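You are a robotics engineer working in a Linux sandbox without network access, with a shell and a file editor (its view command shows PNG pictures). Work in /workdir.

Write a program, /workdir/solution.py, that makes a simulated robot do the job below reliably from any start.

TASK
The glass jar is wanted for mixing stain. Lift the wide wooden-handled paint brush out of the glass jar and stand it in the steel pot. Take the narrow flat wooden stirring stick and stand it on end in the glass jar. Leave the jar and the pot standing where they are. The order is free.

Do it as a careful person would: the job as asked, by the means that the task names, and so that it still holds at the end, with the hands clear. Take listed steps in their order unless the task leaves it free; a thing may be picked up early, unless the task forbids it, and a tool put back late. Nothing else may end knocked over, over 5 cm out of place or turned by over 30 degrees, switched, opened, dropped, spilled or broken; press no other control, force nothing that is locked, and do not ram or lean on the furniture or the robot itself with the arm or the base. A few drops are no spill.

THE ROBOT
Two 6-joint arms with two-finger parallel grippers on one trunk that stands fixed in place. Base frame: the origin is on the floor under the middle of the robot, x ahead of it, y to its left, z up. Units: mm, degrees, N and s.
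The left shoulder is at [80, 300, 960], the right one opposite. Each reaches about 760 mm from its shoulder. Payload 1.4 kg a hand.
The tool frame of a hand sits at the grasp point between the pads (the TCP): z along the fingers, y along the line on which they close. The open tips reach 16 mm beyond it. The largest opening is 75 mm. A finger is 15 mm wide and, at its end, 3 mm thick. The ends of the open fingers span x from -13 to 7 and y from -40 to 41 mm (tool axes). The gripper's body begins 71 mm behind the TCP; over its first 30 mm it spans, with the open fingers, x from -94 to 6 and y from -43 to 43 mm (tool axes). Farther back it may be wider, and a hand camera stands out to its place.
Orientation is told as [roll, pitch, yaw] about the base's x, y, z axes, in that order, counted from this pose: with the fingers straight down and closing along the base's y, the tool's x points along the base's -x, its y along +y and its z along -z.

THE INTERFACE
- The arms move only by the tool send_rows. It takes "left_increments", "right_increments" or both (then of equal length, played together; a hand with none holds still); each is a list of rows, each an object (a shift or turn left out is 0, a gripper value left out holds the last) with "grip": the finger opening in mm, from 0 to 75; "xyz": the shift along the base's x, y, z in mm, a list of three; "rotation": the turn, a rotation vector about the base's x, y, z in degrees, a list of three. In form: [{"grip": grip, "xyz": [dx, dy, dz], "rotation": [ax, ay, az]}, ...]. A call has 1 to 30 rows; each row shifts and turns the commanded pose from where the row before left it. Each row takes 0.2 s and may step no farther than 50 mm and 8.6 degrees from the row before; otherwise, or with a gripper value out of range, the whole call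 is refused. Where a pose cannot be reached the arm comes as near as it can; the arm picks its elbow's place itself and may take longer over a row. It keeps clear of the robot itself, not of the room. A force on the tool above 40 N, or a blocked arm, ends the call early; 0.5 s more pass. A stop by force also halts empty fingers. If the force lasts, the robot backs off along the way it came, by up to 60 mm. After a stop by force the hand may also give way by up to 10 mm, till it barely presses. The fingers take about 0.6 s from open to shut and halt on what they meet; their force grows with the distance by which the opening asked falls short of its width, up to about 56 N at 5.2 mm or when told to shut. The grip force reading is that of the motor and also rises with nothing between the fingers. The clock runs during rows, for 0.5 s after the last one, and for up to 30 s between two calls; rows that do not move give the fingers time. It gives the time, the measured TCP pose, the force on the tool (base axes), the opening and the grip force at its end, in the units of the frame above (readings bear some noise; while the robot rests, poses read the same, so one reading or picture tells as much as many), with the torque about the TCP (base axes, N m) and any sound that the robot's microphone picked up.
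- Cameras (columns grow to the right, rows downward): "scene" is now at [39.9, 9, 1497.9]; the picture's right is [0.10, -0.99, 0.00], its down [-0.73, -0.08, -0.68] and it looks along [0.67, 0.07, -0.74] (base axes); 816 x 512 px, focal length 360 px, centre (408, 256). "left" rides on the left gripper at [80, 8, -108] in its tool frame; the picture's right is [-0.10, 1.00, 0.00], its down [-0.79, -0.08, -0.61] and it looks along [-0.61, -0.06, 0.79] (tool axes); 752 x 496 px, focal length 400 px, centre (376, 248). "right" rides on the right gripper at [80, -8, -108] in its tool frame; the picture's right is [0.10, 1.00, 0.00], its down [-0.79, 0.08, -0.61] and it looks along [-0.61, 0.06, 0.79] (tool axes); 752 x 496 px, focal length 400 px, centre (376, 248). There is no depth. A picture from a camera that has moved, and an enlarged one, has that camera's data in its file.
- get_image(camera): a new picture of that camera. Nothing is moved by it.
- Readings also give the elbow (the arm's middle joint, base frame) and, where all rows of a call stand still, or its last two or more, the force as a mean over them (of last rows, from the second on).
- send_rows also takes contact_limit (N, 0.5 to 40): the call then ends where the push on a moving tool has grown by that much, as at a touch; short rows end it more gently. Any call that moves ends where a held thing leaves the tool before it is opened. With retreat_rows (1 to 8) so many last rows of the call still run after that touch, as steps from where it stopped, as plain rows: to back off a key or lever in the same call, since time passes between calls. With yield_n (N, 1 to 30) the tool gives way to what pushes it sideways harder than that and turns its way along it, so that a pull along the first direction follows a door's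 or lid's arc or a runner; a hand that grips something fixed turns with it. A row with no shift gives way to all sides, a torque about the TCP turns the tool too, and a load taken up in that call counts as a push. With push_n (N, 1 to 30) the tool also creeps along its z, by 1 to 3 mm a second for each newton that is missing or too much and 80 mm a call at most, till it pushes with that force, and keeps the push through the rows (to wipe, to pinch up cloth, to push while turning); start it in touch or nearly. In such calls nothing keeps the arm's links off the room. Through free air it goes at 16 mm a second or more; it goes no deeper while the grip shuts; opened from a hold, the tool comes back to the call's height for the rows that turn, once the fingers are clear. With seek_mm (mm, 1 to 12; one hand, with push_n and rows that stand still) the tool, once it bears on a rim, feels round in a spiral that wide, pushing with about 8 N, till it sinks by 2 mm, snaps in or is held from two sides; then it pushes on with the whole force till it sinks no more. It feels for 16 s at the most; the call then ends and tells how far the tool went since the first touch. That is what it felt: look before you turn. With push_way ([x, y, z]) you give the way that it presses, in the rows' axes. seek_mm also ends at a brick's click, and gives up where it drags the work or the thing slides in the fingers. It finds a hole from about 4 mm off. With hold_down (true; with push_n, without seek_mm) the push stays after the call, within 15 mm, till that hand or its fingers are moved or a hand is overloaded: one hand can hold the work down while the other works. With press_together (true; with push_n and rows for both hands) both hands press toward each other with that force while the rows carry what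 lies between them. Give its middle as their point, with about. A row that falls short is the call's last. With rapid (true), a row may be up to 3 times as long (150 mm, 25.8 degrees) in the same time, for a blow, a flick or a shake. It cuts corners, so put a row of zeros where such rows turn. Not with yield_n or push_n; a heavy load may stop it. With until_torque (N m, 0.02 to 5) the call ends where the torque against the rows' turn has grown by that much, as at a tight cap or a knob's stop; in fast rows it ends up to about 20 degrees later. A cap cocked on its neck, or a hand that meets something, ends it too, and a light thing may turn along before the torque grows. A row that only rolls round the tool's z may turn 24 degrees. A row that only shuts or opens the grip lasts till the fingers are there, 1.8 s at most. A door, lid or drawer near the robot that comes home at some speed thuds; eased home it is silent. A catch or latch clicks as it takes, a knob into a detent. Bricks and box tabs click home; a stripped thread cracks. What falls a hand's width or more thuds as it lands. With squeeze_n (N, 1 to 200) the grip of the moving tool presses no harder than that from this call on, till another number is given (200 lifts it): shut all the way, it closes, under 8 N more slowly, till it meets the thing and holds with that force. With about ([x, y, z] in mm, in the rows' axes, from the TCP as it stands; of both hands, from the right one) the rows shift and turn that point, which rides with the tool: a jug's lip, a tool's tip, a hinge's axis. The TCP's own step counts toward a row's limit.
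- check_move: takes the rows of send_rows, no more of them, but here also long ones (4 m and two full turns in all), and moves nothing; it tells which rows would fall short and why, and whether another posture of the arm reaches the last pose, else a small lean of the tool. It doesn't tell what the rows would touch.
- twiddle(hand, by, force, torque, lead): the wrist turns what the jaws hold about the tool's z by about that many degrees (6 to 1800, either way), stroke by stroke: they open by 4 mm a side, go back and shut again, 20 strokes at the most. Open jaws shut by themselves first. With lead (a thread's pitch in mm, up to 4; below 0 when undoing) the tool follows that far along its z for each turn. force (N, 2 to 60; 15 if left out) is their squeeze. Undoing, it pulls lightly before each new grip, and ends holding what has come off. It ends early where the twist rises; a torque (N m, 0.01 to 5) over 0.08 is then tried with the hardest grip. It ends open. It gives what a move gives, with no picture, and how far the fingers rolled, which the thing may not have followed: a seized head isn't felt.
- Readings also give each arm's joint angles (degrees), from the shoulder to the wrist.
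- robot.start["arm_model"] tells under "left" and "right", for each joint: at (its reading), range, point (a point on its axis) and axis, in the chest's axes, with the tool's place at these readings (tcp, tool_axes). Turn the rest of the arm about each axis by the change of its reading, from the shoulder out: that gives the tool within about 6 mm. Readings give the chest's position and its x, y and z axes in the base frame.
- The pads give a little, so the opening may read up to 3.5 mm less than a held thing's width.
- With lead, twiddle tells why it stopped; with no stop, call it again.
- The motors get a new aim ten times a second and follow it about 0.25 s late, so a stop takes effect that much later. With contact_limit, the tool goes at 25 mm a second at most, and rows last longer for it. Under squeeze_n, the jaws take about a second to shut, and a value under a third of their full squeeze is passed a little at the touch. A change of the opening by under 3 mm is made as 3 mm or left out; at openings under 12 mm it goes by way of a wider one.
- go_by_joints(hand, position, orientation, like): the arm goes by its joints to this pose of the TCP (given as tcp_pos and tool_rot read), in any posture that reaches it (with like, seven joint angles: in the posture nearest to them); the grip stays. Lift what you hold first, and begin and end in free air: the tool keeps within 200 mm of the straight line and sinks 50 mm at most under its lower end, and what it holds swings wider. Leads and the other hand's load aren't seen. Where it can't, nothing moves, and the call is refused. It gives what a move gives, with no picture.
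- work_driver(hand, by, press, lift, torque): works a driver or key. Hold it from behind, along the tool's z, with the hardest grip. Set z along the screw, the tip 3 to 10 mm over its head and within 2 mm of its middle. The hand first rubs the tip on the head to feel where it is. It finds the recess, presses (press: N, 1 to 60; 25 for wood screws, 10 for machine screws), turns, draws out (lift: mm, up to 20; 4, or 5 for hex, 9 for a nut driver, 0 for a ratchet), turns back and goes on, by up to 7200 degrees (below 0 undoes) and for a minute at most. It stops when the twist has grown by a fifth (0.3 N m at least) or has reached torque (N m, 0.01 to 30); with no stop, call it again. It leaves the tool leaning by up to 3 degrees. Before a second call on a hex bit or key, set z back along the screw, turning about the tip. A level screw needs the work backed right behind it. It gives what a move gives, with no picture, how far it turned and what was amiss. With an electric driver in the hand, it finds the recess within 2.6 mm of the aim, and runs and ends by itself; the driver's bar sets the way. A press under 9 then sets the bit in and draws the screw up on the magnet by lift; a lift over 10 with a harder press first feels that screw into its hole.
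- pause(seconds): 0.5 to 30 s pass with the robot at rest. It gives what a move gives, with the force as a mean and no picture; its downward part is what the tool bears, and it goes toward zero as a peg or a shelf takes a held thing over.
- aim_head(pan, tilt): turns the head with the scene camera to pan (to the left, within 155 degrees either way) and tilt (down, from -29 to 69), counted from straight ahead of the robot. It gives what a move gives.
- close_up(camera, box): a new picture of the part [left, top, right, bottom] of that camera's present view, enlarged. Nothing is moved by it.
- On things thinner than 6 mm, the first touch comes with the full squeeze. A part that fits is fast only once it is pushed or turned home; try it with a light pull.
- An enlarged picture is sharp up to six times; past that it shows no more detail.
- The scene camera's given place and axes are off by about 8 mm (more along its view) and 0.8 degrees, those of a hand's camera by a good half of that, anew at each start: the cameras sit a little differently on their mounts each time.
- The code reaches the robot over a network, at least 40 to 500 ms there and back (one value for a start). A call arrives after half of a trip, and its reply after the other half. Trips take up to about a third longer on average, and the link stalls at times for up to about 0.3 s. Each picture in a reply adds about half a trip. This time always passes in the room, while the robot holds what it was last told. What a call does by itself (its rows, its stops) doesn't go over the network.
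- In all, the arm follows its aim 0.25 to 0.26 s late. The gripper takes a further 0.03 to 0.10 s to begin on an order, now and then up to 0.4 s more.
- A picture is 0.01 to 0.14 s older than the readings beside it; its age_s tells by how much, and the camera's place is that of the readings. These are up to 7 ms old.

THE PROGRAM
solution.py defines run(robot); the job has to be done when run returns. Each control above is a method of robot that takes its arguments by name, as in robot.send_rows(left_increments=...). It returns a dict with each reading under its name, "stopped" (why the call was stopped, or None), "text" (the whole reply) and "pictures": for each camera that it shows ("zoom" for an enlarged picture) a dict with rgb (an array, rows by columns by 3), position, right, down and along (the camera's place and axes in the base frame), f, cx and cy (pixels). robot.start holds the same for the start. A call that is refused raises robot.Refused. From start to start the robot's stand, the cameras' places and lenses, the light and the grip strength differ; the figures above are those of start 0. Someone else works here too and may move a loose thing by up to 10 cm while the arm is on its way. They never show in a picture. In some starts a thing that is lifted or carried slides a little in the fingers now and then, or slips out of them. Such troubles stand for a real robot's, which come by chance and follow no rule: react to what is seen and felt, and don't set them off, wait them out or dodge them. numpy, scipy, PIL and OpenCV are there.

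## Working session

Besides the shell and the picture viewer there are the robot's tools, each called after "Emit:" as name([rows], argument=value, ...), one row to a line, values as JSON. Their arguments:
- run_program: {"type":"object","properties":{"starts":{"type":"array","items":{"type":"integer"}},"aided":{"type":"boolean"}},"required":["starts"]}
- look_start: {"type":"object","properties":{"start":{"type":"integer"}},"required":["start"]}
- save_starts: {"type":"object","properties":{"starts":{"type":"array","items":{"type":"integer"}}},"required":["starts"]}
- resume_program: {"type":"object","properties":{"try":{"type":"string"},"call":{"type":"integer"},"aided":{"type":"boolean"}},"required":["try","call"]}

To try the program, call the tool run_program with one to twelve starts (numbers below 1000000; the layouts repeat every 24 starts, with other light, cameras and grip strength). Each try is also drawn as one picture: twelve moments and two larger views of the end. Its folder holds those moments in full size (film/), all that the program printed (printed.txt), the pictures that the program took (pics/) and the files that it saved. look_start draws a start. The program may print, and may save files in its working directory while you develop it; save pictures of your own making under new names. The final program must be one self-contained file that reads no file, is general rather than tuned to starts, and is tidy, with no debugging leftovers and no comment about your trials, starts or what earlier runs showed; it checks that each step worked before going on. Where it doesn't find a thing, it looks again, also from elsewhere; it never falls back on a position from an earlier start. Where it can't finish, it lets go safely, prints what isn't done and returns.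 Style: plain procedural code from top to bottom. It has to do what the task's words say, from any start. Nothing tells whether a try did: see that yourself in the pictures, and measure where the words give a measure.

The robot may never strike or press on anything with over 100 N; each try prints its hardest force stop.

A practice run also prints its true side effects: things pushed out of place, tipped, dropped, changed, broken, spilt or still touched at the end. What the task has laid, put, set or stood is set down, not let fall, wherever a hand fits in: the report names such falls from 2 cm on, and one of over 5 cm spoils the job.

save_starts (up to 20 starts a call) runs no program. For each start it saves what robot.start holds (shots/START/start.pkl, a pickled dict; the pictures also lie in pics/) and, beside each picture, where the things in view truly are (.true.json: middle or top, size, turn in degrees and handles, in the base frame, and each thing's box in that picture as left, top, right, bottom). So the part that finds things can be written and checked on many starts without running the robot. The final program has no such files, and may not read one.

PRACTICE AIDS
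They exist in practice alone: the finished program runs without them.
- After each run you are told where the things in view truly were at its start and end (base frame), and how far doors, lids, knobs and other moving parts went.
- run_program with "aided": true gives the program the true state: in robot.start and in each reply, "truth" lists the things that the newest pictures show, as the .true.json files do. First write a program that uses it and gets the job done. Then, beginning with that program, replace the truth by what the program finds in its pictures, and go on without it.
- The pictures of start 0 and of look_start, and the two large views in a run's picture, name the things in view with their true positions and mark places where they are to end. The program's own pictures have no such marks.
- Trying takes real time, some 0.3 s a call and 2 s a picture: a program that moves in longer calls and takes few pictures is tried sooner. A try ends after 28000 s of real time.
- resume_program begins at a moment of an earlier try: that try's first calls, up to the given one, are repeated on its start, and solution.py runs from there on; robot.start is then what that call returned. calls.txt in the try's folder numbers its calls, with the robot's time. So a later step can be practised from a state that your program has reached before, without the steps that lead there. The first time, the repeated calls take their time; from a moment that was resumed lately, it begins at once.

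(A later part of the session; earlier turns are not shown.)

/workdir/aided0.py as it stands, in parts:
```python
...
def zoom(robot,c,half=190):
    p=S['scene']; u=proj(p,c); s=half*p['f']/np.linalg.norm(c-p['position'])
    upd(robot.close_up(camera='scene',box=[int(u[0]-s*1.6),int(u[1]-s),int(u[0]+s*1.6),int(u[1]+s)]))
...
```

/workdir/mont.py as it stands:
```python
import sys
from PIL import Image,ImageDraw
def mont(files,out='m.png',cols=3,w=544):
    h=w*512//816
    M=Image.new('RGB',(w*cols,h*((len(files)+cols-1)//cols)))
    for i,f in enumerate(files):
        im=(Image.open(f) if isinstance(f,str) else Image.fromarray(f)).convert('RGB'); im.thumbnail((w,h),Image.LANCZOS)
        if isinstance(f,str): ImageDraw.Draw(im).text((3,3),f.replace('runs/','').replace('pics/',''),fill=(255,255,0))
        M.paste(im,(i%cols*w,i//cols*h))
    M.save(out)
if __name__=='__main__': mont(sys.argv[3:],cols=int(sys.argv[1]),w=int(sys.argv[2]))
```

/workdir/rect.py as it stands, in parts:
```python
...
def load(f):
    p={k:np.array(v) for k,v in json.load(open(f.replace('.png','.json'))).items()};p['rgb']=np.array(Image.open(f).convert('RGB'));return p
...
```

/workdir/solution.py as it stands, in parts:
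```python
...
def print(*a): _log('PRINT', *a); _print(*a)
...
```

```bash
cd /workdir && n=$(grep -n "HOLD brush" runs/027_start2013/log.txt | head -1 | cut -d: -f1); m=$(grep -n "^OPEN right" runs/027_start2013/log.txt | head -1 | cut -d: -f1); sed -n "$n,${m}p" runs/027_start2013/log.txt | grep -v fit_held | sed -E 's/ stick \[[^]]*\] y-?[0-9]+ t[0-9]+ f[0-9]+//; s/advance>(put|fetch)>//; s/(look_at_hold|centre_over|lower)>\1/\1/g' | cut -c1-175; python3 - <<'E'
import glob,numpy as np,cv2
from PIL import Image
from mont import mont
fs=sorted(glob.glob('/workdir/runs/026_start2013/pics/*zoom.png'))
ims=[np.array(Image.open(f).convert('RGB')) for f in (fs[-1],)]
for f in sorted(glob.glob('/workdir/runs/026_start2013/film/*.png'))[5:12:6]:
    im=np.array(Image.open(f).convert('RGB'));h,w=im.shape[:2];im=cv2.resize(im[h//3:h//3+h//3,w//3+w//32:2*w//3+w//32],(w,h),interpolation=cv2.INTER_CUBIC);cv2.putText(im,f.split('/')[-1],(5,28),0,1,(255,255,0),2);ims.append(im)
mont(ims,cols=3,w=560)
E
```

```text
   HOLD brush grip 154 at [0, 0, -10] axis [1, 1] roll 3 w 21.4 footz 854 |  brush [550, 80, 959] y-90 t1 f854 [550, 80] [550, -80]
#49 73.6 lift_clear>carry r [516, 39, 1159] F[1, 2, -4] w21.4 | brush [538, 44, 1070] y-51 t11 f964 [550, 80] [550, -80] 
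#50 75.0 lift_clear>carry r [513, 37, 1178] F[2, 4, -3] w21.4 | brush [538, 43, 1089] y-50 t13 f983 [550, 80] [550, -80] 
   HOLD brush grip 153 at [0, 0, -8] axis [0, 0] roll -2 w 21.4 footz 1011 |  brush [538, 43, 1089] y-50 t13 f983 [550, 80] [550, -80]
#52 78.4 carry r [543, -93, 1195] F[-3, -1, -5] w21.4 | brush [551, -93, 1108] y-65 t8 f1001 [550, 80] [550, -80] 
   HOLD brush grip 154 at [0, 0, -8] axis [0, 1] roll -5 w 21.4 footz 1012 |  brush [552, -93, 1108] y-65 t8 f1001 [550, 80] [550, -80]
   fit22 pic23 centre_over>look_at_vessel>fit_vessel [0.1, -0.1, -0.0] 0.73 (0.1s)
   fit23 pic23 centre_over>fit_near>fit_thing [-14.6, -5.8, -3.0, 4.4, 4.6, -1.9] 0.85 (0.8s)
#55 81.4 centre_over>carry r [552, -90, 1207] F[-6, -3, -4] w21.4 | brush [563, -92, 1120] y-65 t7 f1014 [550, 80] [550, -80] 
#56 82.6 centre_over>carry r [557, -89, 1195] F[-2, -1, -1] w21.4 | brush [566, -92, 1109] y-65 t7 f1002 [550, 80] [550, -80] 
   HOLD brush grip 154 at [0, 0, -9] axis [0, 1] roll -9 w 21.4 footz 1008 |  brush [566, -92, 1109] y-65 t7 f1002 [550, 80] [550, -80]
   fit25 pic25 centre_over>look_at_vessel>fit_vessel [-0.1, 0.1, -0.0] 0.74 (0.1s)
   fit26 pic25 centre_over>fit_near>fit_thing [3.9, -0.9, -0.2, 4.3, 4.3, -5.8] 0.80 (0.7s)
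#59 85.4 centre_over>carry r [556, -85, 1197] F[1, -2, 1] w21.4 | brush [566, -89, 1110] y-65 t7 f1004 [550, 80] [550, -80] 
#60 86.4 centre_over>carry r [556, -86, 1190] F[2, 0, 1] w21.4 | brush [564, -88, 1103] y-65 t7 f996 [550, 80] [550, -80] 
   HOLD brush grip 154 at [0, 0, -9] axis [0, 1] roll -9 w 21.4 footz 1004 |  brush [564, -88, 1103] y-65 t7 f996 [550, 80] [550, -80]
   fit28 pic27 centre_over>look_at_vessel>fit_vessel [0.2, -0.0, -0.0] 0.72 (0.1s)
   fit29 pic27 centre_over>fit_near>fit_thing [-1.0, 1.4, -0.3, 4.4, 4.1, -6.2] 0.85 (0.7s)
HOVER brush est foot-base [-2, 0, 154] est mid-base [0, 1, 259] |  brush [564, -88, 1103] y-65 t7 f996 [550, 80] [550, -80]
#63 89.5 lower>carry r [555, -86, 1176] F[3, 2, 1] w21.4 | brush [564, -88, 1088] y-65 t7 f981 [550, 80] [550, -80] 
#64 90.8 lower>carry r [553, -86, 1162] F[3, 1, 2] w21.4 | brush [563, -89, 1075] y-65 t7 f968 [550, 80] [550, -80] 
#65 92.2 lower>carry r [552, -89, 1153] F[0, 1, 2] w21.4 | brush [562, -89, 1066] y-65 t7 f959 [550, 80] [550, -80] 
#66 93.6 lower>carry r [554, -87, 1141] F[-2, 0, -1] w21.4 | brush [564, -88, 1055] y-65 t7 f948 [550, 80] [550, -80] 
#67 95.0 lower>carry r [556, -87, 1127] F[1, 1, 2] w21.4 | brush [565, -88, 1040] y-65 t7 f934 [550, 80] [550, -80] 
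#68 96.2 lower>carry r [555, -88, 1113] F[0, 0, 1] w21.4 | brush [564, -88, 1027] y-65 t7 f920 [550, 80] [550, -80] 
#69 97.3 lower>carry r [554, -88, 1099] F[-3, -1, 1] w21.4 | brush [562, -89, 1013] y-65 t7 f906 [550, 80] [550, -80] 
#70 98.5 lower>carry r [554, -87, 1086] F[1, 1, 2] w21.4 | brush [563, -88, 999] y-65 t7 f893 [550, 80] [550, -80] 
#71 99.7 lower>carry r [555, -86, 1070] F[-1, -1, 3] w21.4 | brush [563, -88, 984] y-65 t7 f878 [550, 80] [550, -81] 
#72 100.9 lower>carry r [554, -88, 1057] F[0, 0, 2] w21.4 | brush [562, -88, 971] y-65 t7 f864 [550, 80] [550, -80] 
#73 101.9 lower r [554, -87, 1054] F[0, 0, 2] w21.4 | brush [562, -88, 968] y-65 t7 f862 [550, 80] [550, -81] 
#74 102.9 lower r [554, -88, 1050] F[0, 2, 2] w21.4 | brush [562, -88, 964] y-65 t7 f857 [550, 80] [550, -81] 
#75 103.8 lower r [555, -88, 1046] F[-1, 0, 3] w21.4 | brush [563, -87, 960] y-65 t7 f854 [550, 80] [550, -81] 
#76 104.8 lower r [555, -87, 1046] F[0, 2, 2] w21.4 | brush [564, -87, 960] y-65 t7 f854 [550, 80] [551, -81] 
#77 105.8 lower r [555, -87, 1046] F[-1, 1, 3] w21.4 | brush [564, -87, 960] y-64 t7 f854 [550, 80] [551, -82] 
#78 106.8 lower r [554, -88, 1046] F[-1, 0, 3] w21.4 | brush [564, -87, 960] y-64 t7 f854 [550, 80] [551, -82] 
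#79 107.8 lower r [555, -88, 1047] F[0, 1, -5] w21.4 | brush [561, -89, 960] y-65 t8 f853 [550, 80] [551, -82] 
LOWERED brush 7 |  brush [561, -89, 960] y-65 t8 f853 [550, 80] [551, -82]
OPEN right |  brush [561, -89, 960] y-65 t8 f853 [550, 80] [551, -82]
```

View /workdir/m.png

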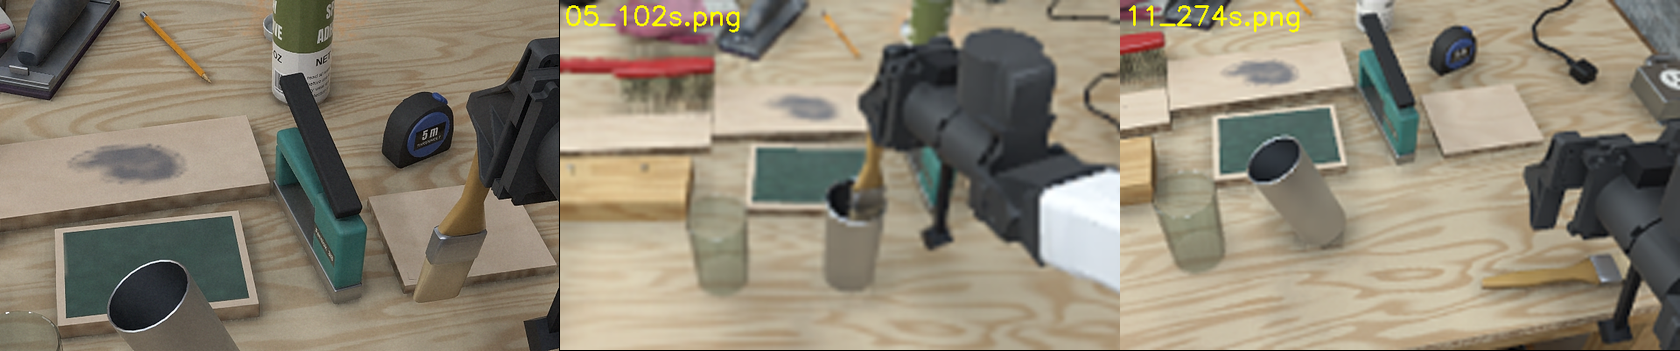

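```bash
cd /workdir && cp final_v4.py solution.py
cat > t9.py <<'E'
import glob,re,pickle,numpy as np
rows=[]
for d in sorted(glob.glob('runs/01[5-9]_start*')+glob.glob('runs/02[0-7]_start*')):
    try: L=open(d+'/log.txt').read().split('\n')
    except: continue
    for l in L:
        m=re.match(r'\s+fit\d+ pic\d+ \S+centre_over>fit_near\S* (\[.*\]) ([\d.]+)',l)
        if m: x=np.array(eval(m[1]));sh=float(m[2])
        if l.startswith('HOVER'):
            n=l.split()[1];mid=np.array(eval(re.search(r'mid-base (\[.*?\])',l)[1]),float);foot=np.array(eval(re.search(r'foot-base (\[.*?\])',l)[1]),float)
            t=l.split('|')[1];m=re.search(n+r' (\[.*?\]) y\S+ t(\d+) f(\d+)',t);true=np.array(eval(m[1]),float)
            v=[np.array(eval(s)) for s in re.findall(r'\[\d+, -?\d+\]',t)];base=v[1] if n=='brush' else v[0]
            h=105 if n=='brush' else 125
            corr=np.radians([x[4],-x[3]])*h
            tilt_c=np.degrees(np.linalg.norm(mid[:2]-foot[:2]+corr)/h);tilt_u=np.degrees(np.linalg.norm(mid[:2]-foot[:2])/h)
            rows.append((d[5:],n,*(true[:2]-base-mid[:2]),*(true[:2]-base-mid[:2]-corr),int(m[2]),tilt_u,tilt_c,int(m[3])-850-foot[2],sh))
for n in ('brush','stick'):
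    R=[r for r in rows if r[1]==n];A=np.array([r[2:] for r in R])
    print(n,len(R),'mid err mean',A[:,:4].mean(0).round(1),'sd',A[:,:4].std(0).round(1),'| tilt err rms unc/corr',np.sqrt(((A[:,4]-A[:,5])**2).mean()).round(1),np.sqrt(((A[:,4]-A[:,6])**2).mean()).round(1),'| z err',A[:,7].mean().round(1),A[:,7].std().round(1))
    for r in sorted(R,key=lambda r:-r[6])[:9]: print('  ',r[0],np.round(r[2:],1).tolist())
for run in ('027_start2013','022_start45','024_start53','024_start52','024_start47','024_start50'):
    D=pickle.load(open('runs/'+run+'/data.pkl','rb'))
    print(run,[ (d['where'].split('>')[2][:6],np.round(d['state']['right_joint angles'][3:6]).astype(int).tolist()) for d in D if d['cam']=='right' and 'look_at_hold' in d['where']][:4])
E
python3 t9.py
```

```text
brush 64 mid err mean [-3.4 -1.  -5.   0.6] sd [6.6 3.9 4.9 2. ] | tilt err rms unc/corr 2.6 0.8 | z err 1.3 4.3
   017_start45 [11.0, -12.0, 1.5, -1.6, 7.0, 0.0, 7.7, -8.0, 0.8]
   019_start45 [12.0, -12.0, 2.7, -1.7, 7.0, 0.5, 8.0, -9.0, 0.9]
   020_start45 [11.0, -12.0, 2.6, -1.4, 7.0, 0.5, 7.8, -9.0, 0.8]
   022_start45 [7.0, -10.0, -4.9, -0.1, 7.0, 0.5, 8.0, -4.0, 0.8]
   027_start2013 [14.0, -9.0, 6.5, -0.9, 7.0, 1.2, 6.5, -8.0, 0.8]
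   015_start17 [-10.0, 5.0, -8.0, 0.1, 4.0, 1.2, 3.2, 3.0, 0.8]
   015_start25 [2.0, -4.0, -3.9, 0.2, 4.0, 0.0, 3.9, 2.0, 0.8]
   017_start41 [-7.0, 6.0, -6.3, 0.1, 4.0, 0.0, 3.2, 3.0, 0.7]
   017_start50 [-12.0, 4.0, -8.9, 0.5, 4.0, 0.0, 2.5, 3.0, 0.8]
stick 120 mid err mean [-0.6  1.4 -2.8 -0.1] sd [5.2 2.9 4.7 2.1] | tilt err rms unc/corr 2.1 1.4 | z err 1.5 5.5
   017_start46 [1.0, 6.0, -1.0, 0.1, 6.0, 0.6, 3.4, 7.0, 0.9]
   020_start51 [2.0, 2.0, -3.0, -0.2, 6.0, 0.5, 2.7, 8.0, 0.9]
   020_start34 [8.0, 6.0, 3.4, 3.2, 5.0, 0.9, 1.8, 1.0, 1.0]
   020_start51 [0.0, 1.0, -4.8, -0.5, 5.0, 0.5, 2.5, 8.0, 0.9]
   020_start51 [0.0, 1.0, -2.2, 0.1, 5.0, 0.6, 1.7, 9.0, 1.0]
   023_start52 [1.0, 3.0, 1.0, 2.1, 5.0, 0.0, 0.4, 33.0, 0.6]
   023_start52 [-37.0, -3.0, -38.1, -4.3, 5.0, 0.6, 1.1, 33.0, 0.8]
   015_start24 [1.0, 5.0, -2.7, -0.2, 4.0, 0.6, 3.1, 3.0, 0.9]
   017_start44 [2.0, 5.0, -2.1, 1.9, 4.0, 0.0, 2.4, 4.0, 0.9]
027_start2013 [('lift_c', [89, -48, 143]), ('lift_c', [108, -50, 89]), ('centre', [103, -20, 88]), ('centre', [99, -18, 89])]
022_start45 [('lift_c', [88, -48, 143]), ('lift_c', [108, -48, 92]), ('lift_c', [104, -41, 91]), ('centre', [92, -7, 92])]
024_start53 [('lift_c', [84, -45, 138]), ('lift_c', [101, -48, 90]), ('centre', [102, -25, 90]), ('centre', [102, -24, 91])]
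024_start52 [('lift_c', [53, -24, 121]), ('lift_c', [66, -30, 90]), ('centre', [68, -11, 90]), ('centre', [68, -8, 90])]
024_start47 [('lift_c', [71, -39, 133]), ('lift_c', [87, -43, 89]), ('centre', [87, -20, 89]), ('centre', [89, -20, 89])]
024_start50 [('lift_c', [58, -25, 112]), ('lift_c', [64, -29, 88]), ('lift_c', [66, -30, 88]), ('centre', [72, -14, 88])]
```

```bash
cd /workdir && cat >> t9.py <<'E'
print()
for n in ('brush','stick'):
    R=[r for r in rows if r[1]==n and abs(r[9])<20];A=np.array([r[2:] for r in R]);b,a=np.polyfit(A[:,7],A[:,2],1)
    print(n,'x err = %.1f + %.2f z; resid %.1f'%(a,b,(A[:,2]-a-b*A[:,7]).std()),'pct',np.percentile(A[:,2],[0,5,25,50,75,95,100]).round(1))
    for lay in range(4):
        B=np.array([r[2:] for r in R if int(r[0].split('start')[1])%4==lay]);print('  layout',lay,len(B),'x',B[:,2].mean().round(1),B[:,2].std().round(1),'z',B[:,7].mean().round(1),B[:,7].std().round(1))
E
python3 t9.py | tail -11
```

```text
brush x err = -3.7 + -0.99 z; resid 2.4 pct [-15.2 -12.5  -7.8  -4.9  -2.5   3.3   9.5]
  layout 0 17 x -8.0 4.4 z 3.0 2.8
  layout 1 19 x -3.1 4.3 z -0.5 5.1
  layout 2 16 x -5.1 5.1 z 1.4 4.4
  layout 3 12 x -3.4 3.7 z 1.5 3.1
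stick x err = -2.1 + -0.49 z; resid 2.8 pct [-10.3  -7.5  -4.7  -3.   -0.5   3.6   9.4]
  layout 0 27 x -3.8 2.9 z 0.7 2.6
  layout 1 41 x -1.7 3.7 z -0.7 3.3
  layout 2 27 x -1.6 3.4 z 0.8 3.6
  layout 3 23 x -3.7 2.1 z 4.5 3.1
```

```bash
cd /workdir && ls && wc -l vis.py ctl.py solution.py && cmp solution.py final_v4.py && cat ctl.py
```

```text
aided0.py
brief.py
build.sh
calib.py
calib2.py
ctl.py
ctl_v1.py
ctl_v2.py
ctl_v3.py
dbg.py
ed.py
ends.py
final_v4.py
holds.py
hook_drop.py
hook_giveup.py
hook_mix.py
hook_rel.py
hook_slide.py
hook_stick.py
kin.py
m.png
m0.png
m1.png
main.py
mont.py
o.txt
pics
q.py
rect.py
rel.py
runs
short.sh
shots
show.py
solution.py
start0
sum.sh
t1.py
t2.py
t3.py
t4.py
t5.py
t6.py
t7.py
t8.py
t9.py
tab.py
trial.py
vis.py
vis_v2.py
vis_v3.py
wrap.py
  343 vis.py
  534 ctl.py
  877 solution.py
 1754 total


# ---------------------------------------------------------------- moving

def note(state, reply):
    """Keeps the readings of a reply."""
    state["readings"].update({key: value for key, value in reply.items() if key != "pictures"})
    return reply


def tool_pose(state, hand):
    """A hand's TCP and tool axes as the arm reads them."""
    readings = state["readings"]
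    axes = Rotation.from_euler("xyz", readings[hand + "_tool_rot"], degrees=True).as_matrix()
    return np.array(readings[hand + "_tcp_pos"], float), axes * [-1, 1, -1]


def opening(state, hand):
    return state["readings"][hand + "_gripper_width"]


def send(robot, state, hand, rows):
    """Plays rows on one hand. Tells whether they were all in reach."""
    reply = note(state, robot.send_rows(**{hand + "_increments": rows}))
    if reply["stopped"]:
        raise Setback(reply["stopped"])
    return "out of reach" not in reply["text"]


def move(robot, state, hand, target, axes, point=(0, 0, 0), step=25, passes=1, within=3):
    """Takes a point that rides with the tool straight to target while the tool turns to axes.

    The joints are soft, so further passes make up what is still missing.
    """
    for done in range(passes):
        tcp, now = tool_pose(state, hand)
        shift, rotation = target - tcp - now @ point, rotation_between(now, axes)
        distance, angle = np.linalg.norm(shift), np.linalg.norm(rotation)
        if done and distance < within and angle < 2:
            return
        swing = np.radians(angle) * np.linalg.norm(point)
        count = int(min(max((distance + swing) / step, angle / 5) + 2.5, 30))
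        shares = np.minimum(np.minimum(np.arange(1, count + 1), np.arange(count, 0, -1)), 2.0)
        shares /= shares.sum()
        progress = np.r_[0, np.cumsum(shares)][:, None]
        shifts = np.diff(progress * shift - turn(progress * rotation) @ now @ point, axis=0)
        rows = [{"xyz": xyz.tolist(), "rotation": (share * rotation).tolist()} for xyz, share in zip(shifts, shares)]
        if not send(robot, state, hand, rows):
            return


def can_reach(robot, state, hand, poses):
    """Whether a hand can go through these poses in turn."""
    rows, (tcp, now) = [], tool_pose(state, hand)
    for target, axes in poses:
        rows.append({"xyz": (target - tcp).tolist(), "rotation": rotation_between(now, axes).tolist()})
        tcp, now = target, axes
    return "every row is in reach" in robot.check_move(**{hand + "_increments": rows})["text"]


def set_grip(robot, state, hand, width, squeeze=200):
    note(state, robot.send_rows(**{hand + "_increments": [{"grip": width}] * 2}, squeeze_n=squeeze))


def let_go(robot, state, hand):
    """Opens a hand by degrees, so that what it held settles without a kick."""
    for squeeze in (8, 2):
        set_grip(robot, state, hand, 0, squeeze)
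    set_grip(robot, state, hand, opening(state, hand) + 3.2, 2)
    set_grip(robot, state, hand, 75)


def lane(state):
    """The distance ahead at which a hand passes in front of both vessels and what leans in them."""
    return min((state[name][0] - 150 for name in ("jar", "pot") if name in state), default=HOME["left"][0])


def rest(robot, state, hand):
    """Draws an empty hand back, or up if its fingers point down, and takes it to its own side."""
    tcp, axes = tool_pose(state, hand)
    if np.linalg.norm(tcp - HOME[hand]) < 40 and axes[0, 2] > 0.9:
        return
    if axes[2, 2] < -0.9:
        move(robot, state, hand, tcp + 75 * UP, turn([0, -10, 0]) @ axes)
    else:
        move(robot, state, hand, tcp - 70 * level(axes[:, 2]) + 20 * UP, axes, step=18)
        tcp = tool_pose(state, hand)[0]
        front = np.array([min(tcp[0], lane(state)), tcp[1], max(tcp[2], HOME[hand][2])])
        move(robot, state, hand, front, across(UP, unit(outward(hand, front) + AHEAD)))
    move(robot, state, hand, HOME[hand], across(UP, AHEAD), step=30)


# ---------------------------------------------------------------- looking

def turn_head(robot, state):
    """Turns the head to its next direction."""
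    pan, tilt = next(state["aims"])
    note(state, robot.aim_head(pan=pan, tilt=tilt))
    state["head"] = make_view(robot.get_image(camera="scene")["pictures"]["scene"])


def head_view(robot, state, centre, radius):
    """An enlarged picture that shows this many mm above and below a point."""
    head = state["head"]
    size = np.array(head["rgb"].shape[1::-1])
    half = np.minimum(size / size[1] * radius * head["f"] / np.linalg.norm(centre - head["position"]), size / 2)
    middle = np.clip(project(head, centre), half, size - half)
    box = [int(round(edge)) for edge in (*(middle - half), *(middle + half))]
    view = make_view(robot.close_up(camera="scene", box=box)["pictures"]["zoom"])
    view["position"] = view["position"] + state["head_shift"]
    return view


def hand_view(robot, state, hand):
    """A picture of a hand's camera, in that hand's tool axes."""
    view = make_view(robot.get_image(camera=hand)["pictures"][hand])
    tcp, tool = tool_pose(state, hand)
    position, axes = state["mount"].get(hand, ((view["position"] - tcp) @ tool, view["axes"] @ tool))
    return dict(view, position=position, axes=axes)


def calibrate_hand(robot, state, hand):
    """Finds where a hand's camera sits from where it sees the open fingers, unless that is known."""
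    if hand not in state["mount"]:
        view = hand_view(robot, state, hand)
        shift, share = fit_fingers(view, opening(state, hand))
        if share > FINGER_MATCH:
            state["mount"][hand] = view["position"] + shift, view["axes"]


def find_vessels(robot, state):
    """Searches the bench for the pot and the jar, part by part and with the head turned anew each time."""
    for x, y in ((600, 0), (560, 160), (560, -160), (690, 0), (470, 0)):
        turn_head(robot, state)
        middle = np.array([x, y, BENCH_Z])
        wide = head_view(robot, state, middle + 50 * UP, 210)
        found = []
        for vessel in (POT, JAR):
            taken = found[0] if found else None
            rough = fit_vessel(wide, vessel, middle, [90, 150, 0.1], taken)[0]
            view = head_view(robot, state, rough + 110 * UP, 150)
            base, share = fit_vessel(view, vessel, rough, [8, 8, 6], taken)
            if share < VESSEL_MATCH:
                break
            found.append(base)
        if len(found) == 2:
            state["head_shift"] = state["head_shift"] + (BENCH_Z - np.mean(found, 0)[2]) * UP
            state["pot"], state["jar"] = (np.r_[base[:2], BENCH_Z] for base in found)
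            return
    raise Setback("the jar and the pot are not both to be seen")


def look_at_vessel(robot, state, vessel):
    """Measures a vessel's place anew, searching round about if it is not where it was. Gives the view."""
    name = vessel["name"]
    near, other = state[name], state["pot" if vessel is JAR else "jar"]
    for search in (False, True):
        if search:
            near = fit_vessel(head_view(robot, state, near + 60 * UP, 210), vessel, near, [60, 60, 0.1], other)[0]
        view = head_view(robot, state, near + 125 * UP, 150)
        base, share = fit_vessel(view, vessel, near, [6, 6, 0.1], other)
        if share > VESSEL_MATCH and np.linalg.norm(base - state[name]) < STRAY:
            state[name] = base
            return view
    raise Setback(f"the {name} is not to be seen")


def look_from_side(robot, state, vessel):
    """A view of a vessel by the camera of the nearer free hand."""
    base, other = state[vessel["name"]], state["pot" if vessel is JAR else "jar"]
    hand = max(SIDE, key=lambda hand: (opening(state, hand) > 70, SIDE[hand] * (base - other)[1]))
    place = np.array([lane(state) - 40, base[1] + 150 * SIDE[hand], 1100])
    heading = level(base - place)
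    move(robot, state, hand, place, across(leaning(heading, -52), heading), passes=2, within=10)
    view = hand_view(robot, state, hand)
    tcp, tool = tool_pose(state, hand)
    view.update(position=tcp + tool @ view["position"], axes=view["axes"] @ tool.T)
    move(robot, state, hand, HOME[hand], across(UP, AHEAD))
    found = fit_vessel(view, vessel, base, [30, 30, 30])[0]
    return dict(view, position=view["position"] + base - found)


# ---------------------------------------------------------------- holding

def look_at_hold(robot, state, hold):
    """Measures how a rod sits in the fingers now; it may have slid, swung or rolled over.

    If the picture does not tell, the rod is to be carried high enough to clear the rims however far it slid.
    """
    hand, rod = hold["hand"], hold["rod"]
    if opening(state, hand) < EMPTY:
        raise Setback(f"the {rod['name']} is not in the fingers")
    view = hand_view(robot, state, hand)
    foot, axes = hold["seen"]
    over_floor = held_in_room(state, hold)[0][2] - BENCH_Z - FLOOR
    room = max(min(rod["length"] - grip_height(hold["seen"]), over_floor), 1)
    fits = [fit_held(view, rod, foot, axes)]
    if fits[0][2] < SURE_MATCH or abs(opening(state, hand) - hold["width"]) > 4:
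        slides = np.arange(0, room, 24) if rod is BRUSH else [0]
        for slide, roll in itertools.product(slides, (0, 45, 90, 135)):
            fits.append(fit_held(view, rod, foot - slide * axes[:, 2], axes @ turn([0, 0, roll])))
    foot, axes, share = max(fits, key=lambda result: result[2])
    if share > HOLD_MATCH:
        hold.update(seen=(foot, axes), width=opening(state, hand), carry_z=CARRY_Z)
    else:
        hold.update(carry_z=CARRY_Z + max(room - 25, 0))


def held_pose(hold):
    """Foot and axes of a held rod in the tool's axes as the arm reads them."""
    foot, axes = hold["seen"]
    return hold["twist"] @ foot + hold["offset"], hold["twist"] @ axes


def held_in_room(state, hold):
    """Foot and axes of a held rod in the base frame."""
    tcp, tool = tool_pose(state, hold["hand"])
    foot, axes = held_pose(hold)
    return tcp + tool @ foot, tool @ axes


def carrying_axes(hand, axes, target, lean):
    """Tool axes that make a rod, which has these axes in the tool, lean toward the shoulder by lean."""
    heading = outward(hand, target)
    return across(leaning(heading, lean), heading) @ across(axes[:, 2], UP).T


def carry(robot, state, hold, target, lean=0.0, **how):
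    """Takes a held rod's foot straight to target."""
    foot, axes = held_pose(hold)
    move(robot, state, hold["hand"], target, carrying_axes(hold["hand"], axes, target, lean), foot, **how)


def clearance(state, tcp, tool, free):
    """The room round an open hand at this pose. A vessel other than the free one counts as tall and wide."""
    centres = tcp + HAND_BALLS[:, :3] @ tool.T
    gaps = [centres[:, 2] - BENCH_Z]
    for vessel in (JAR, POT):
        radius, height = (36, vessel["length"]) if vessel is free else (50, 220)
        offset = centres - state[vessel["name"]]
        beside, above = np.linalg.norm(offset[:, :2], axis=1) - radius, offset[:, 2] - height
        gaps.append(np.hypot(np.maximum(beside, 0), np.maximum(above, 0)))
    return (np.min(gaps, 0) - HAND_BALLS[:, 3]).min()


def choose_grasp(robot, state, hand, rod, vessel, foot, axes):
    """Tool axes for taking a standing rod: across its width or its faces, clear of both vessels and in reach."""
    point = foot + rod["grip"] * axes[:, 2]
    clear = np.r_[state[vessel["name"]][:2], CARRY_Z]
    options = []
    for swing in range(-60, 61, 3):
        square = across(axes[:, 2], turn(swing * UP) @ outward(hand, point))
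        askew = np.degrees(np.arccos(min(abs(square[:, 2] @ axes[:, 1]), 1)))
        for pitch in (0, -8, 8, -16, 16):
            tool = square @ turn([0, pitch, 0])
            way = [point - APPROACH * level(tool[:, 2]), point + DEPTH * tool[:, 2]]
            if min(clearance(state, tcp, tool, vessel) for tcp in way) > 12:
                stretch = max(np.linalg.norm(way[1] - WRIST * tool[:, 2] - SHOULDER[hand]) - EASY_REACH, 0)
                cost = min(askew, 100 - askew) + 0.1 * abs(swing) + 0.3 * abs(pitch) + stretch
                options.append((cost, tool, way))
    for _, tool, way in sorted(options, key=lambda option: option[0])[:40]:
        raised = carrying_axes(hand, tool.T @ axes, clear, LIFT_LEAN)
        poses = [(tcp, tool) for tcp in way] + [(clear - raised @ tool.T @ (foot - way[1]), raised)]
        if can_reach(robot, state, hand, poses):
            return tool
    return None


def take(robot, state, hand, rod, tool, foot, axes):
    """Closes a hand on a standing rod, guided by the hand's camera.

    Gives the hold: the rod's pose as that camera sees it, and the twist and offset from there to the arm's readings.
    """
    wanted = tool.T @ axes
    before = foot + rod["grip"] * axes[:, 2] - APPROACH * level(tool[:, 2])
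    front = np.array([min(before[0], lane(state)), before[1], max(before[2], 1050)])
    move(robot, state, hand, front, across(UP, unit(tool[:, 2] + outward(hand, front))), step=35)
    move(robot, state, hand, before, tool, passes=2, within=6)

    tcp, tool = tool_pose(state, hand)
    seen, spread, gap = (tool.T @ (foot - tcp), tool.T @ axes), ([22, 22, 22], [6, 4, 4]), 30
    for attempt in range(8):
        view = hand_view(robot, state, hand)
        *seen, share = fit_near(view, rod, *seen, rod["grip"], *spread, span=(rod["grip"] - 90, 1000))
        if share < APPROACH_MATCH:
            raise Setback(f"the {hand} hand's camera does not find the {rod['name']}")
        miss = seen[0] + rod["grip"] * seen[1][:, 2] + DEPTH * UP
        askew = rotation_between(wanted, seen[1])
        slack = 1 + 0.25 * max(attempt - 3, 0)
        if (np.abs(miss) < slack * np.array([6, 2.5, 5])).all() and np.linalg.norm(askew) < slack * 5:
            break
        tcp, tool = tool_pose(state, hand)
        aligned = tool @ turn(askew * (1 if gap else 0.6))
        place = tcp + tool @ (miss - DEPTH * UP)
        move(robot, state, hand, place + (DEPTH - gap) * aligned[:, 2], aligned, step=12, passes=3, within=2)
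        moved, turned = tool_pose(state, hand)
        seen = turned.T @ (tcp + tool @ seen[0] - moved), turned.T @ tool @ seen[1]
        spread, gap = ([5, 5, 7], [4, 2.5, 2.5]), 0
    else:
        raise Setback(f"the {hand} hand does not settle round the {rod['name']}")

    tcp, tool = tool_pose(state, hand)
    twist = tool.T @ axes @ seen[1].T
    offset = tool.T @ (foot - tcp) - twist @ seen[0]
    width = rod["widths"][0 if by_width(seen[1]) else 1]
    set_grip(robot, state, hand, 0)
    return dict(hand=hand, rod=rod, seen=seen, twist=twist, offset=offset, width=width, carry_z=CARRY_Z)


def lift_clear(robot, state, hold, over):
    """Raises a held rod until its foot is above both rims, allowing for what it slides on the way."""
    for _ in range(4):
        look_at_hold(robot, state, hold)
        if held_in_room(state, hold)[0][2] > hold["carry_z"] - 12:
            return
        carry(robot, state, hold, np.r_[over[:2], hold["carry_z"]], LIFT_LEAN, step=14, passes=2, within=8)
    raise Setback(f"the {hold['rod']['name']} does not come clear")


def wait_aside(robot, state, hold):
    """Carries a rod to its hand's own side, past the front of whichever vessel is on the way."""
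    foot, side = held_in_room(state, hold)[0], SIDE[hold["hand"]]
    x, y, _ = max(state["jar"], state["pot"], key=lambda base: side * base[1])
    detour = [[x - 80, y - 80 * side], [x - 80, y + 80 * side]] if side * (y - foot[1]) > 50 else []
    for place in detour + [[x - 30, y + 190 * side]]:
        carry(robot, state, hold, np.r_[place, hold["carry_z"]], lean=5)
    look_at_hold(robot, state, hold)


def centre_over(robot, state, hold, vessel):
    """Brings a held rod's foot over the middle of a vessel, by the head camera."""
    rod, spread = hold["rod"], [15, 15, 3]
    for attempt in range(7):
        look_at_hold(robot, state, hold)
        view = look_at_vessel(robot, state, vessel)
        foot, axes = held_in_room(state, hold)
        found, _, share = fit_near(view, rod, foot, axes, 0, spread, [4, 4, 8], span=(0, rod["grip"] - 45))
        if share < rod["match"]:
            raise Setback(f"the head camera does not find the held {rod['name']}")
        hold["offset"] = hold["offset"] + tool_pose(state, hold["hand"])[1].T @ (found - foot)
        base = state[vessel["name"]]
        if np.linalg.norm((base - found)[:2]) < 4 + max(attempt - 2, 0):
            return
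        above = max(found[2], base[2] + vessel["length"] + 22)
        carry(robot, state, hold, np.r_[base[:2], above], step=12, passes=2, within=2.5)
        spread = [7, 7, 1]
    raise Setback(f"the {rod['name']} does not settle over the {vessel['name']}")


def lower(robot, state, hold, vessel):
    """Lowers a rod into a vessel step by step until the arm no longer follows, then takes the pressure off.

    Just below the rim, a rod that cannot stand by itself goes over to the near wall and leans toward it.
    The joints stick when they set off or turn back, so there the arm may fall further behind.
    Gives the foot's height over the vessel's floor.
    """
    hand, rod = hold["hand"], hold["rod"]
    floor, rim = state[vessel["name"]] + FLOOR * UP, vessel["length"] - FLOOR
    height = held_in_room(state, hold)[0][2] - floor[2]
    lag, under_way = 0.0, False
    while height + grip_height(hold["seen"]) > rim + 14:
        step = 14 if height > 24 else 4
        if step > 4:
            share = np.clip((rim - 10 - height + step) / 30, 0, 1)
            place = floor + (height - step) * UP - share * rod["to_wall"] * outward(hand, floor)
            carry(robot, state, hold, place, share * rod["lean"], step=10)
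        else:
            send(robot, state, hand, [{"xyz": [0, 0, -step / 2]}] * 2)
        progress = height - (held_in_room(state, hold)[0][2] - floor[2])
        height -= progress
        under_way = under_way or progress > 0.6 * step
        lag = 0.0 if progress > 0.6 * step else lag + step - progress
        may_stick = not under_way or 12 < height < rim - 20
        if lag > step + (22 if may_stick else 5):
            break
    send(robot, state, hand, [{"xyz": [0, 0, (lag + SAG) / 2]}] * 2)
    return height


def put(robot, state, hold, vessel):
    """Stands a held rod on a vessel's floor and lets go.

    A touch at another height than the floor's shows that the foot was misjudged, and by about how much.
    """
    hand, name = hold["hand"], vessel["name"]
    carry(robot, state, hold, np.r_[state[name][:2], hold["carry_z"]], passes=2, within=6)
    centre_over(robot, state, hold, vessel)
    height = lower(robot, state, hold, vessel)
    if not -17 < height < 30:
        error = min(-height, vessel["length"] - FLOOR - height, key=abs)
        hold["offset"] = hold["offset"] + tool_pose(state, hand)[1].T @ (np.clip(error, -30, 30) * UP)
        raise Setback(f"the {hold['rod']['name']} does not come to stand on the floor of the {name}")
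    let_go(robot, state, hand)


def lay_down(robot, state, hold):
    """Lays a rod that waits aside on the front of the bench, foot first, and lets go."""
    hand = hold["hand"]
    front = (state["jar"][0] + state["pot"][0]) / 2 - 105
    place = np.array([front, held_in_room(state, hold)[0][1] + 30 * SIDE[hand], BENCH_Z])
    flat = across(unit(np.array([0, -SIDE[hand], 0.08])), -UP)
    move(robot, state, hand, place + 190 * UP, flat, passes=2, within=10)
    move(robot, state, hand, place + 65 * UP, flat, step=15)
    for _ in range(12):
        height = tool_pose(state, hand)[0][2]
        send(robot, state, hand, [{"xyz": [0, 0, -4]}] * 2)
        if height - tool_pose(state, hand)[0][2] < 2:
            break
    let_go(robot, state, hand)


# ---------------------------------------------------------------- the job

def other_job(state, job):
    return next(other for other in state["jobs"] if other is not job)


def is_done(job):
    return job["checked"] and job["stands"] is job["goal"]


def locate(robot, state, job):
    """Looks which vessel a rod stands in, with the head and then from the side. Gives its pose there."""
    rod, taken = job["rod"], other_job(state, job)["stands"]
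    vessels = sorted((vessel for vessel in (JAR, POT) if vessel is not taken), key=lambda v: v is not job["stands"])
    for look, vessel in itertools.product((look_at_vessel, look_from_side), vessels):
        view = look(robot, state, vessel)
        foot, axes, share = fit_standing(view, rod, vessel, state[vessel["name"]])
        if share > rod["match"]:
            job.update(stands=vessel, checked=True)
            state["vessels_known"] = True
            return foot, axes
    job.update(stands=None, checked=True)
    raise Setback(f"the {rod['name']} stands in neither vessel")


def fetch(robot, state, job, pose):
    """Lifts a rod out of the vessel it stands in, by choice with the hand on its goal's side."""
    rod, vessel = job["rod"], job["stands"]
    toward_goal = state[job["goal"]["name"]][1] - state[vessel["name"]][1]
    for hand in sorted(SIDE, key=lambda hand: -SIDE[hand] * toward_goal):
        tool = choose_grasp(robot, state, hand, rod, vessel, *pose) if opening(state, hand) > 70 else None
        if tool is not None:
            job.update(hold=take(robot, state, hand, rod, tool, *pose), stands=None, checked=False)
            lift_clear(robot, state, job["hold"], state[vessel["name"]])
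            return
    raise Setback(f"no free hand can get at the {rod['name']}")


def step_aside(robot, state, hand):
    """Takes a hand to its own side, with whatever it still holds. Gives that hold, if any."""
    note(state, robot.pause(seconds=0.5))
    for job in state["jobs"]:
        hold = job["hold"]
        if hold and hold["hand"] == hand:
            if EMPTY < opening(state, hand) < 70:
                lift_clear(robot, state, hold, held_in_room(state, hold)[0])
                wait_aside(robot, state, hold)
                return hold
            job["hold"] = None
    if opening(state, hand) < 70:
        set_grip(robot, state, hand, 75)
    calibrate_hand(robot, state, hand)
    rest(robot, state, hand)
    return None


def next_job(state):
    """The job to go on with, or None when both are done."""
    def rank(job):
        if not job["hold"]:
            return 0 if not job["checked"] else 3 if job["stands"] else 4
        if other_job(state, job)["stands"] is job["goal"]:
            return 5
        return 1 if job["rod"] is BRUSH else 2

    return min((job for job in state["jobs"] if not is_done(job)), key=rank, default=None)


def advance(robot, state, job):
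    """Stands a job's rod in its goal if it is held. Otherwise looks where it is, and fetches it if need be."""
    if job["hold"]:
        hand = job["hold"]["hand"]
        put(robot, state, job["hold"], job["goal"])
        job.update(hold=None, stands=job["goal"])
        other_job(state, job)["checked"] = False
        rest(robot, state, hand)
        return
    pose = locate(robot, state, job)
    if not is_done(job):
        fetch(robot, state, job, pose)
        if next_job(state) is not job:
            wait_aside(robot, state, job["hold"])


def give_up(robot, state):
    """Lays down whatever is still held, takes the hands clear and says what is not done."""
    for hand in SIDE:
        try:
            hold = step_aside(robot, state, hand)
            if hold:
                lay_down(robot, state, hold)
                rest(robot, state, hand)
        except (Setback, robot.Refused) as setback:
            print(f"The {hand} hand stays where it is: {setback}")
            if opening(state, hand) < 70:
                let_go(robot, state, hand)
    for job in state["jobs"]:
        if not is_done(job):
            print(f"Not done: the {job['rod']['name']} is not seen to stand in the {job['goal']['name']}.")


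def run(robot):
    jobs = [dict(rod=STICK, stands=POT, goal=JAR, hold=None, checked=False),
            dict(rod=BRUSH, stands=JAR, goal=POT, hold=None, checked=False)]
    state = dict(jobs=jobs, readings={}, mount={}, vessels_known=False,
                 aims=itertools.cycle(HEAD_AIMS), head_shift=np.zeros(3))
    for _ in range(ATTEMPTS):
        try:
            for hand in SIDE:
                step_aside(robot, state, hand)
            if state["vessels_known"]:
                turn_head(robot, state)
                for vessel in (JAR, POT):
                    look_at_vessel(robot, state, vessel)
            else:
                find_vessels(robot, state)
            while (job := next_job(state)) is not None:
                advance(robot, state, job)
            print("Done: the brush stands in the pot and the stick in the jar.")
            return
        except (Setback, robot.Refused) as setback:
            print(f"Setback: {setback}")
    give_up(robot, state)
```

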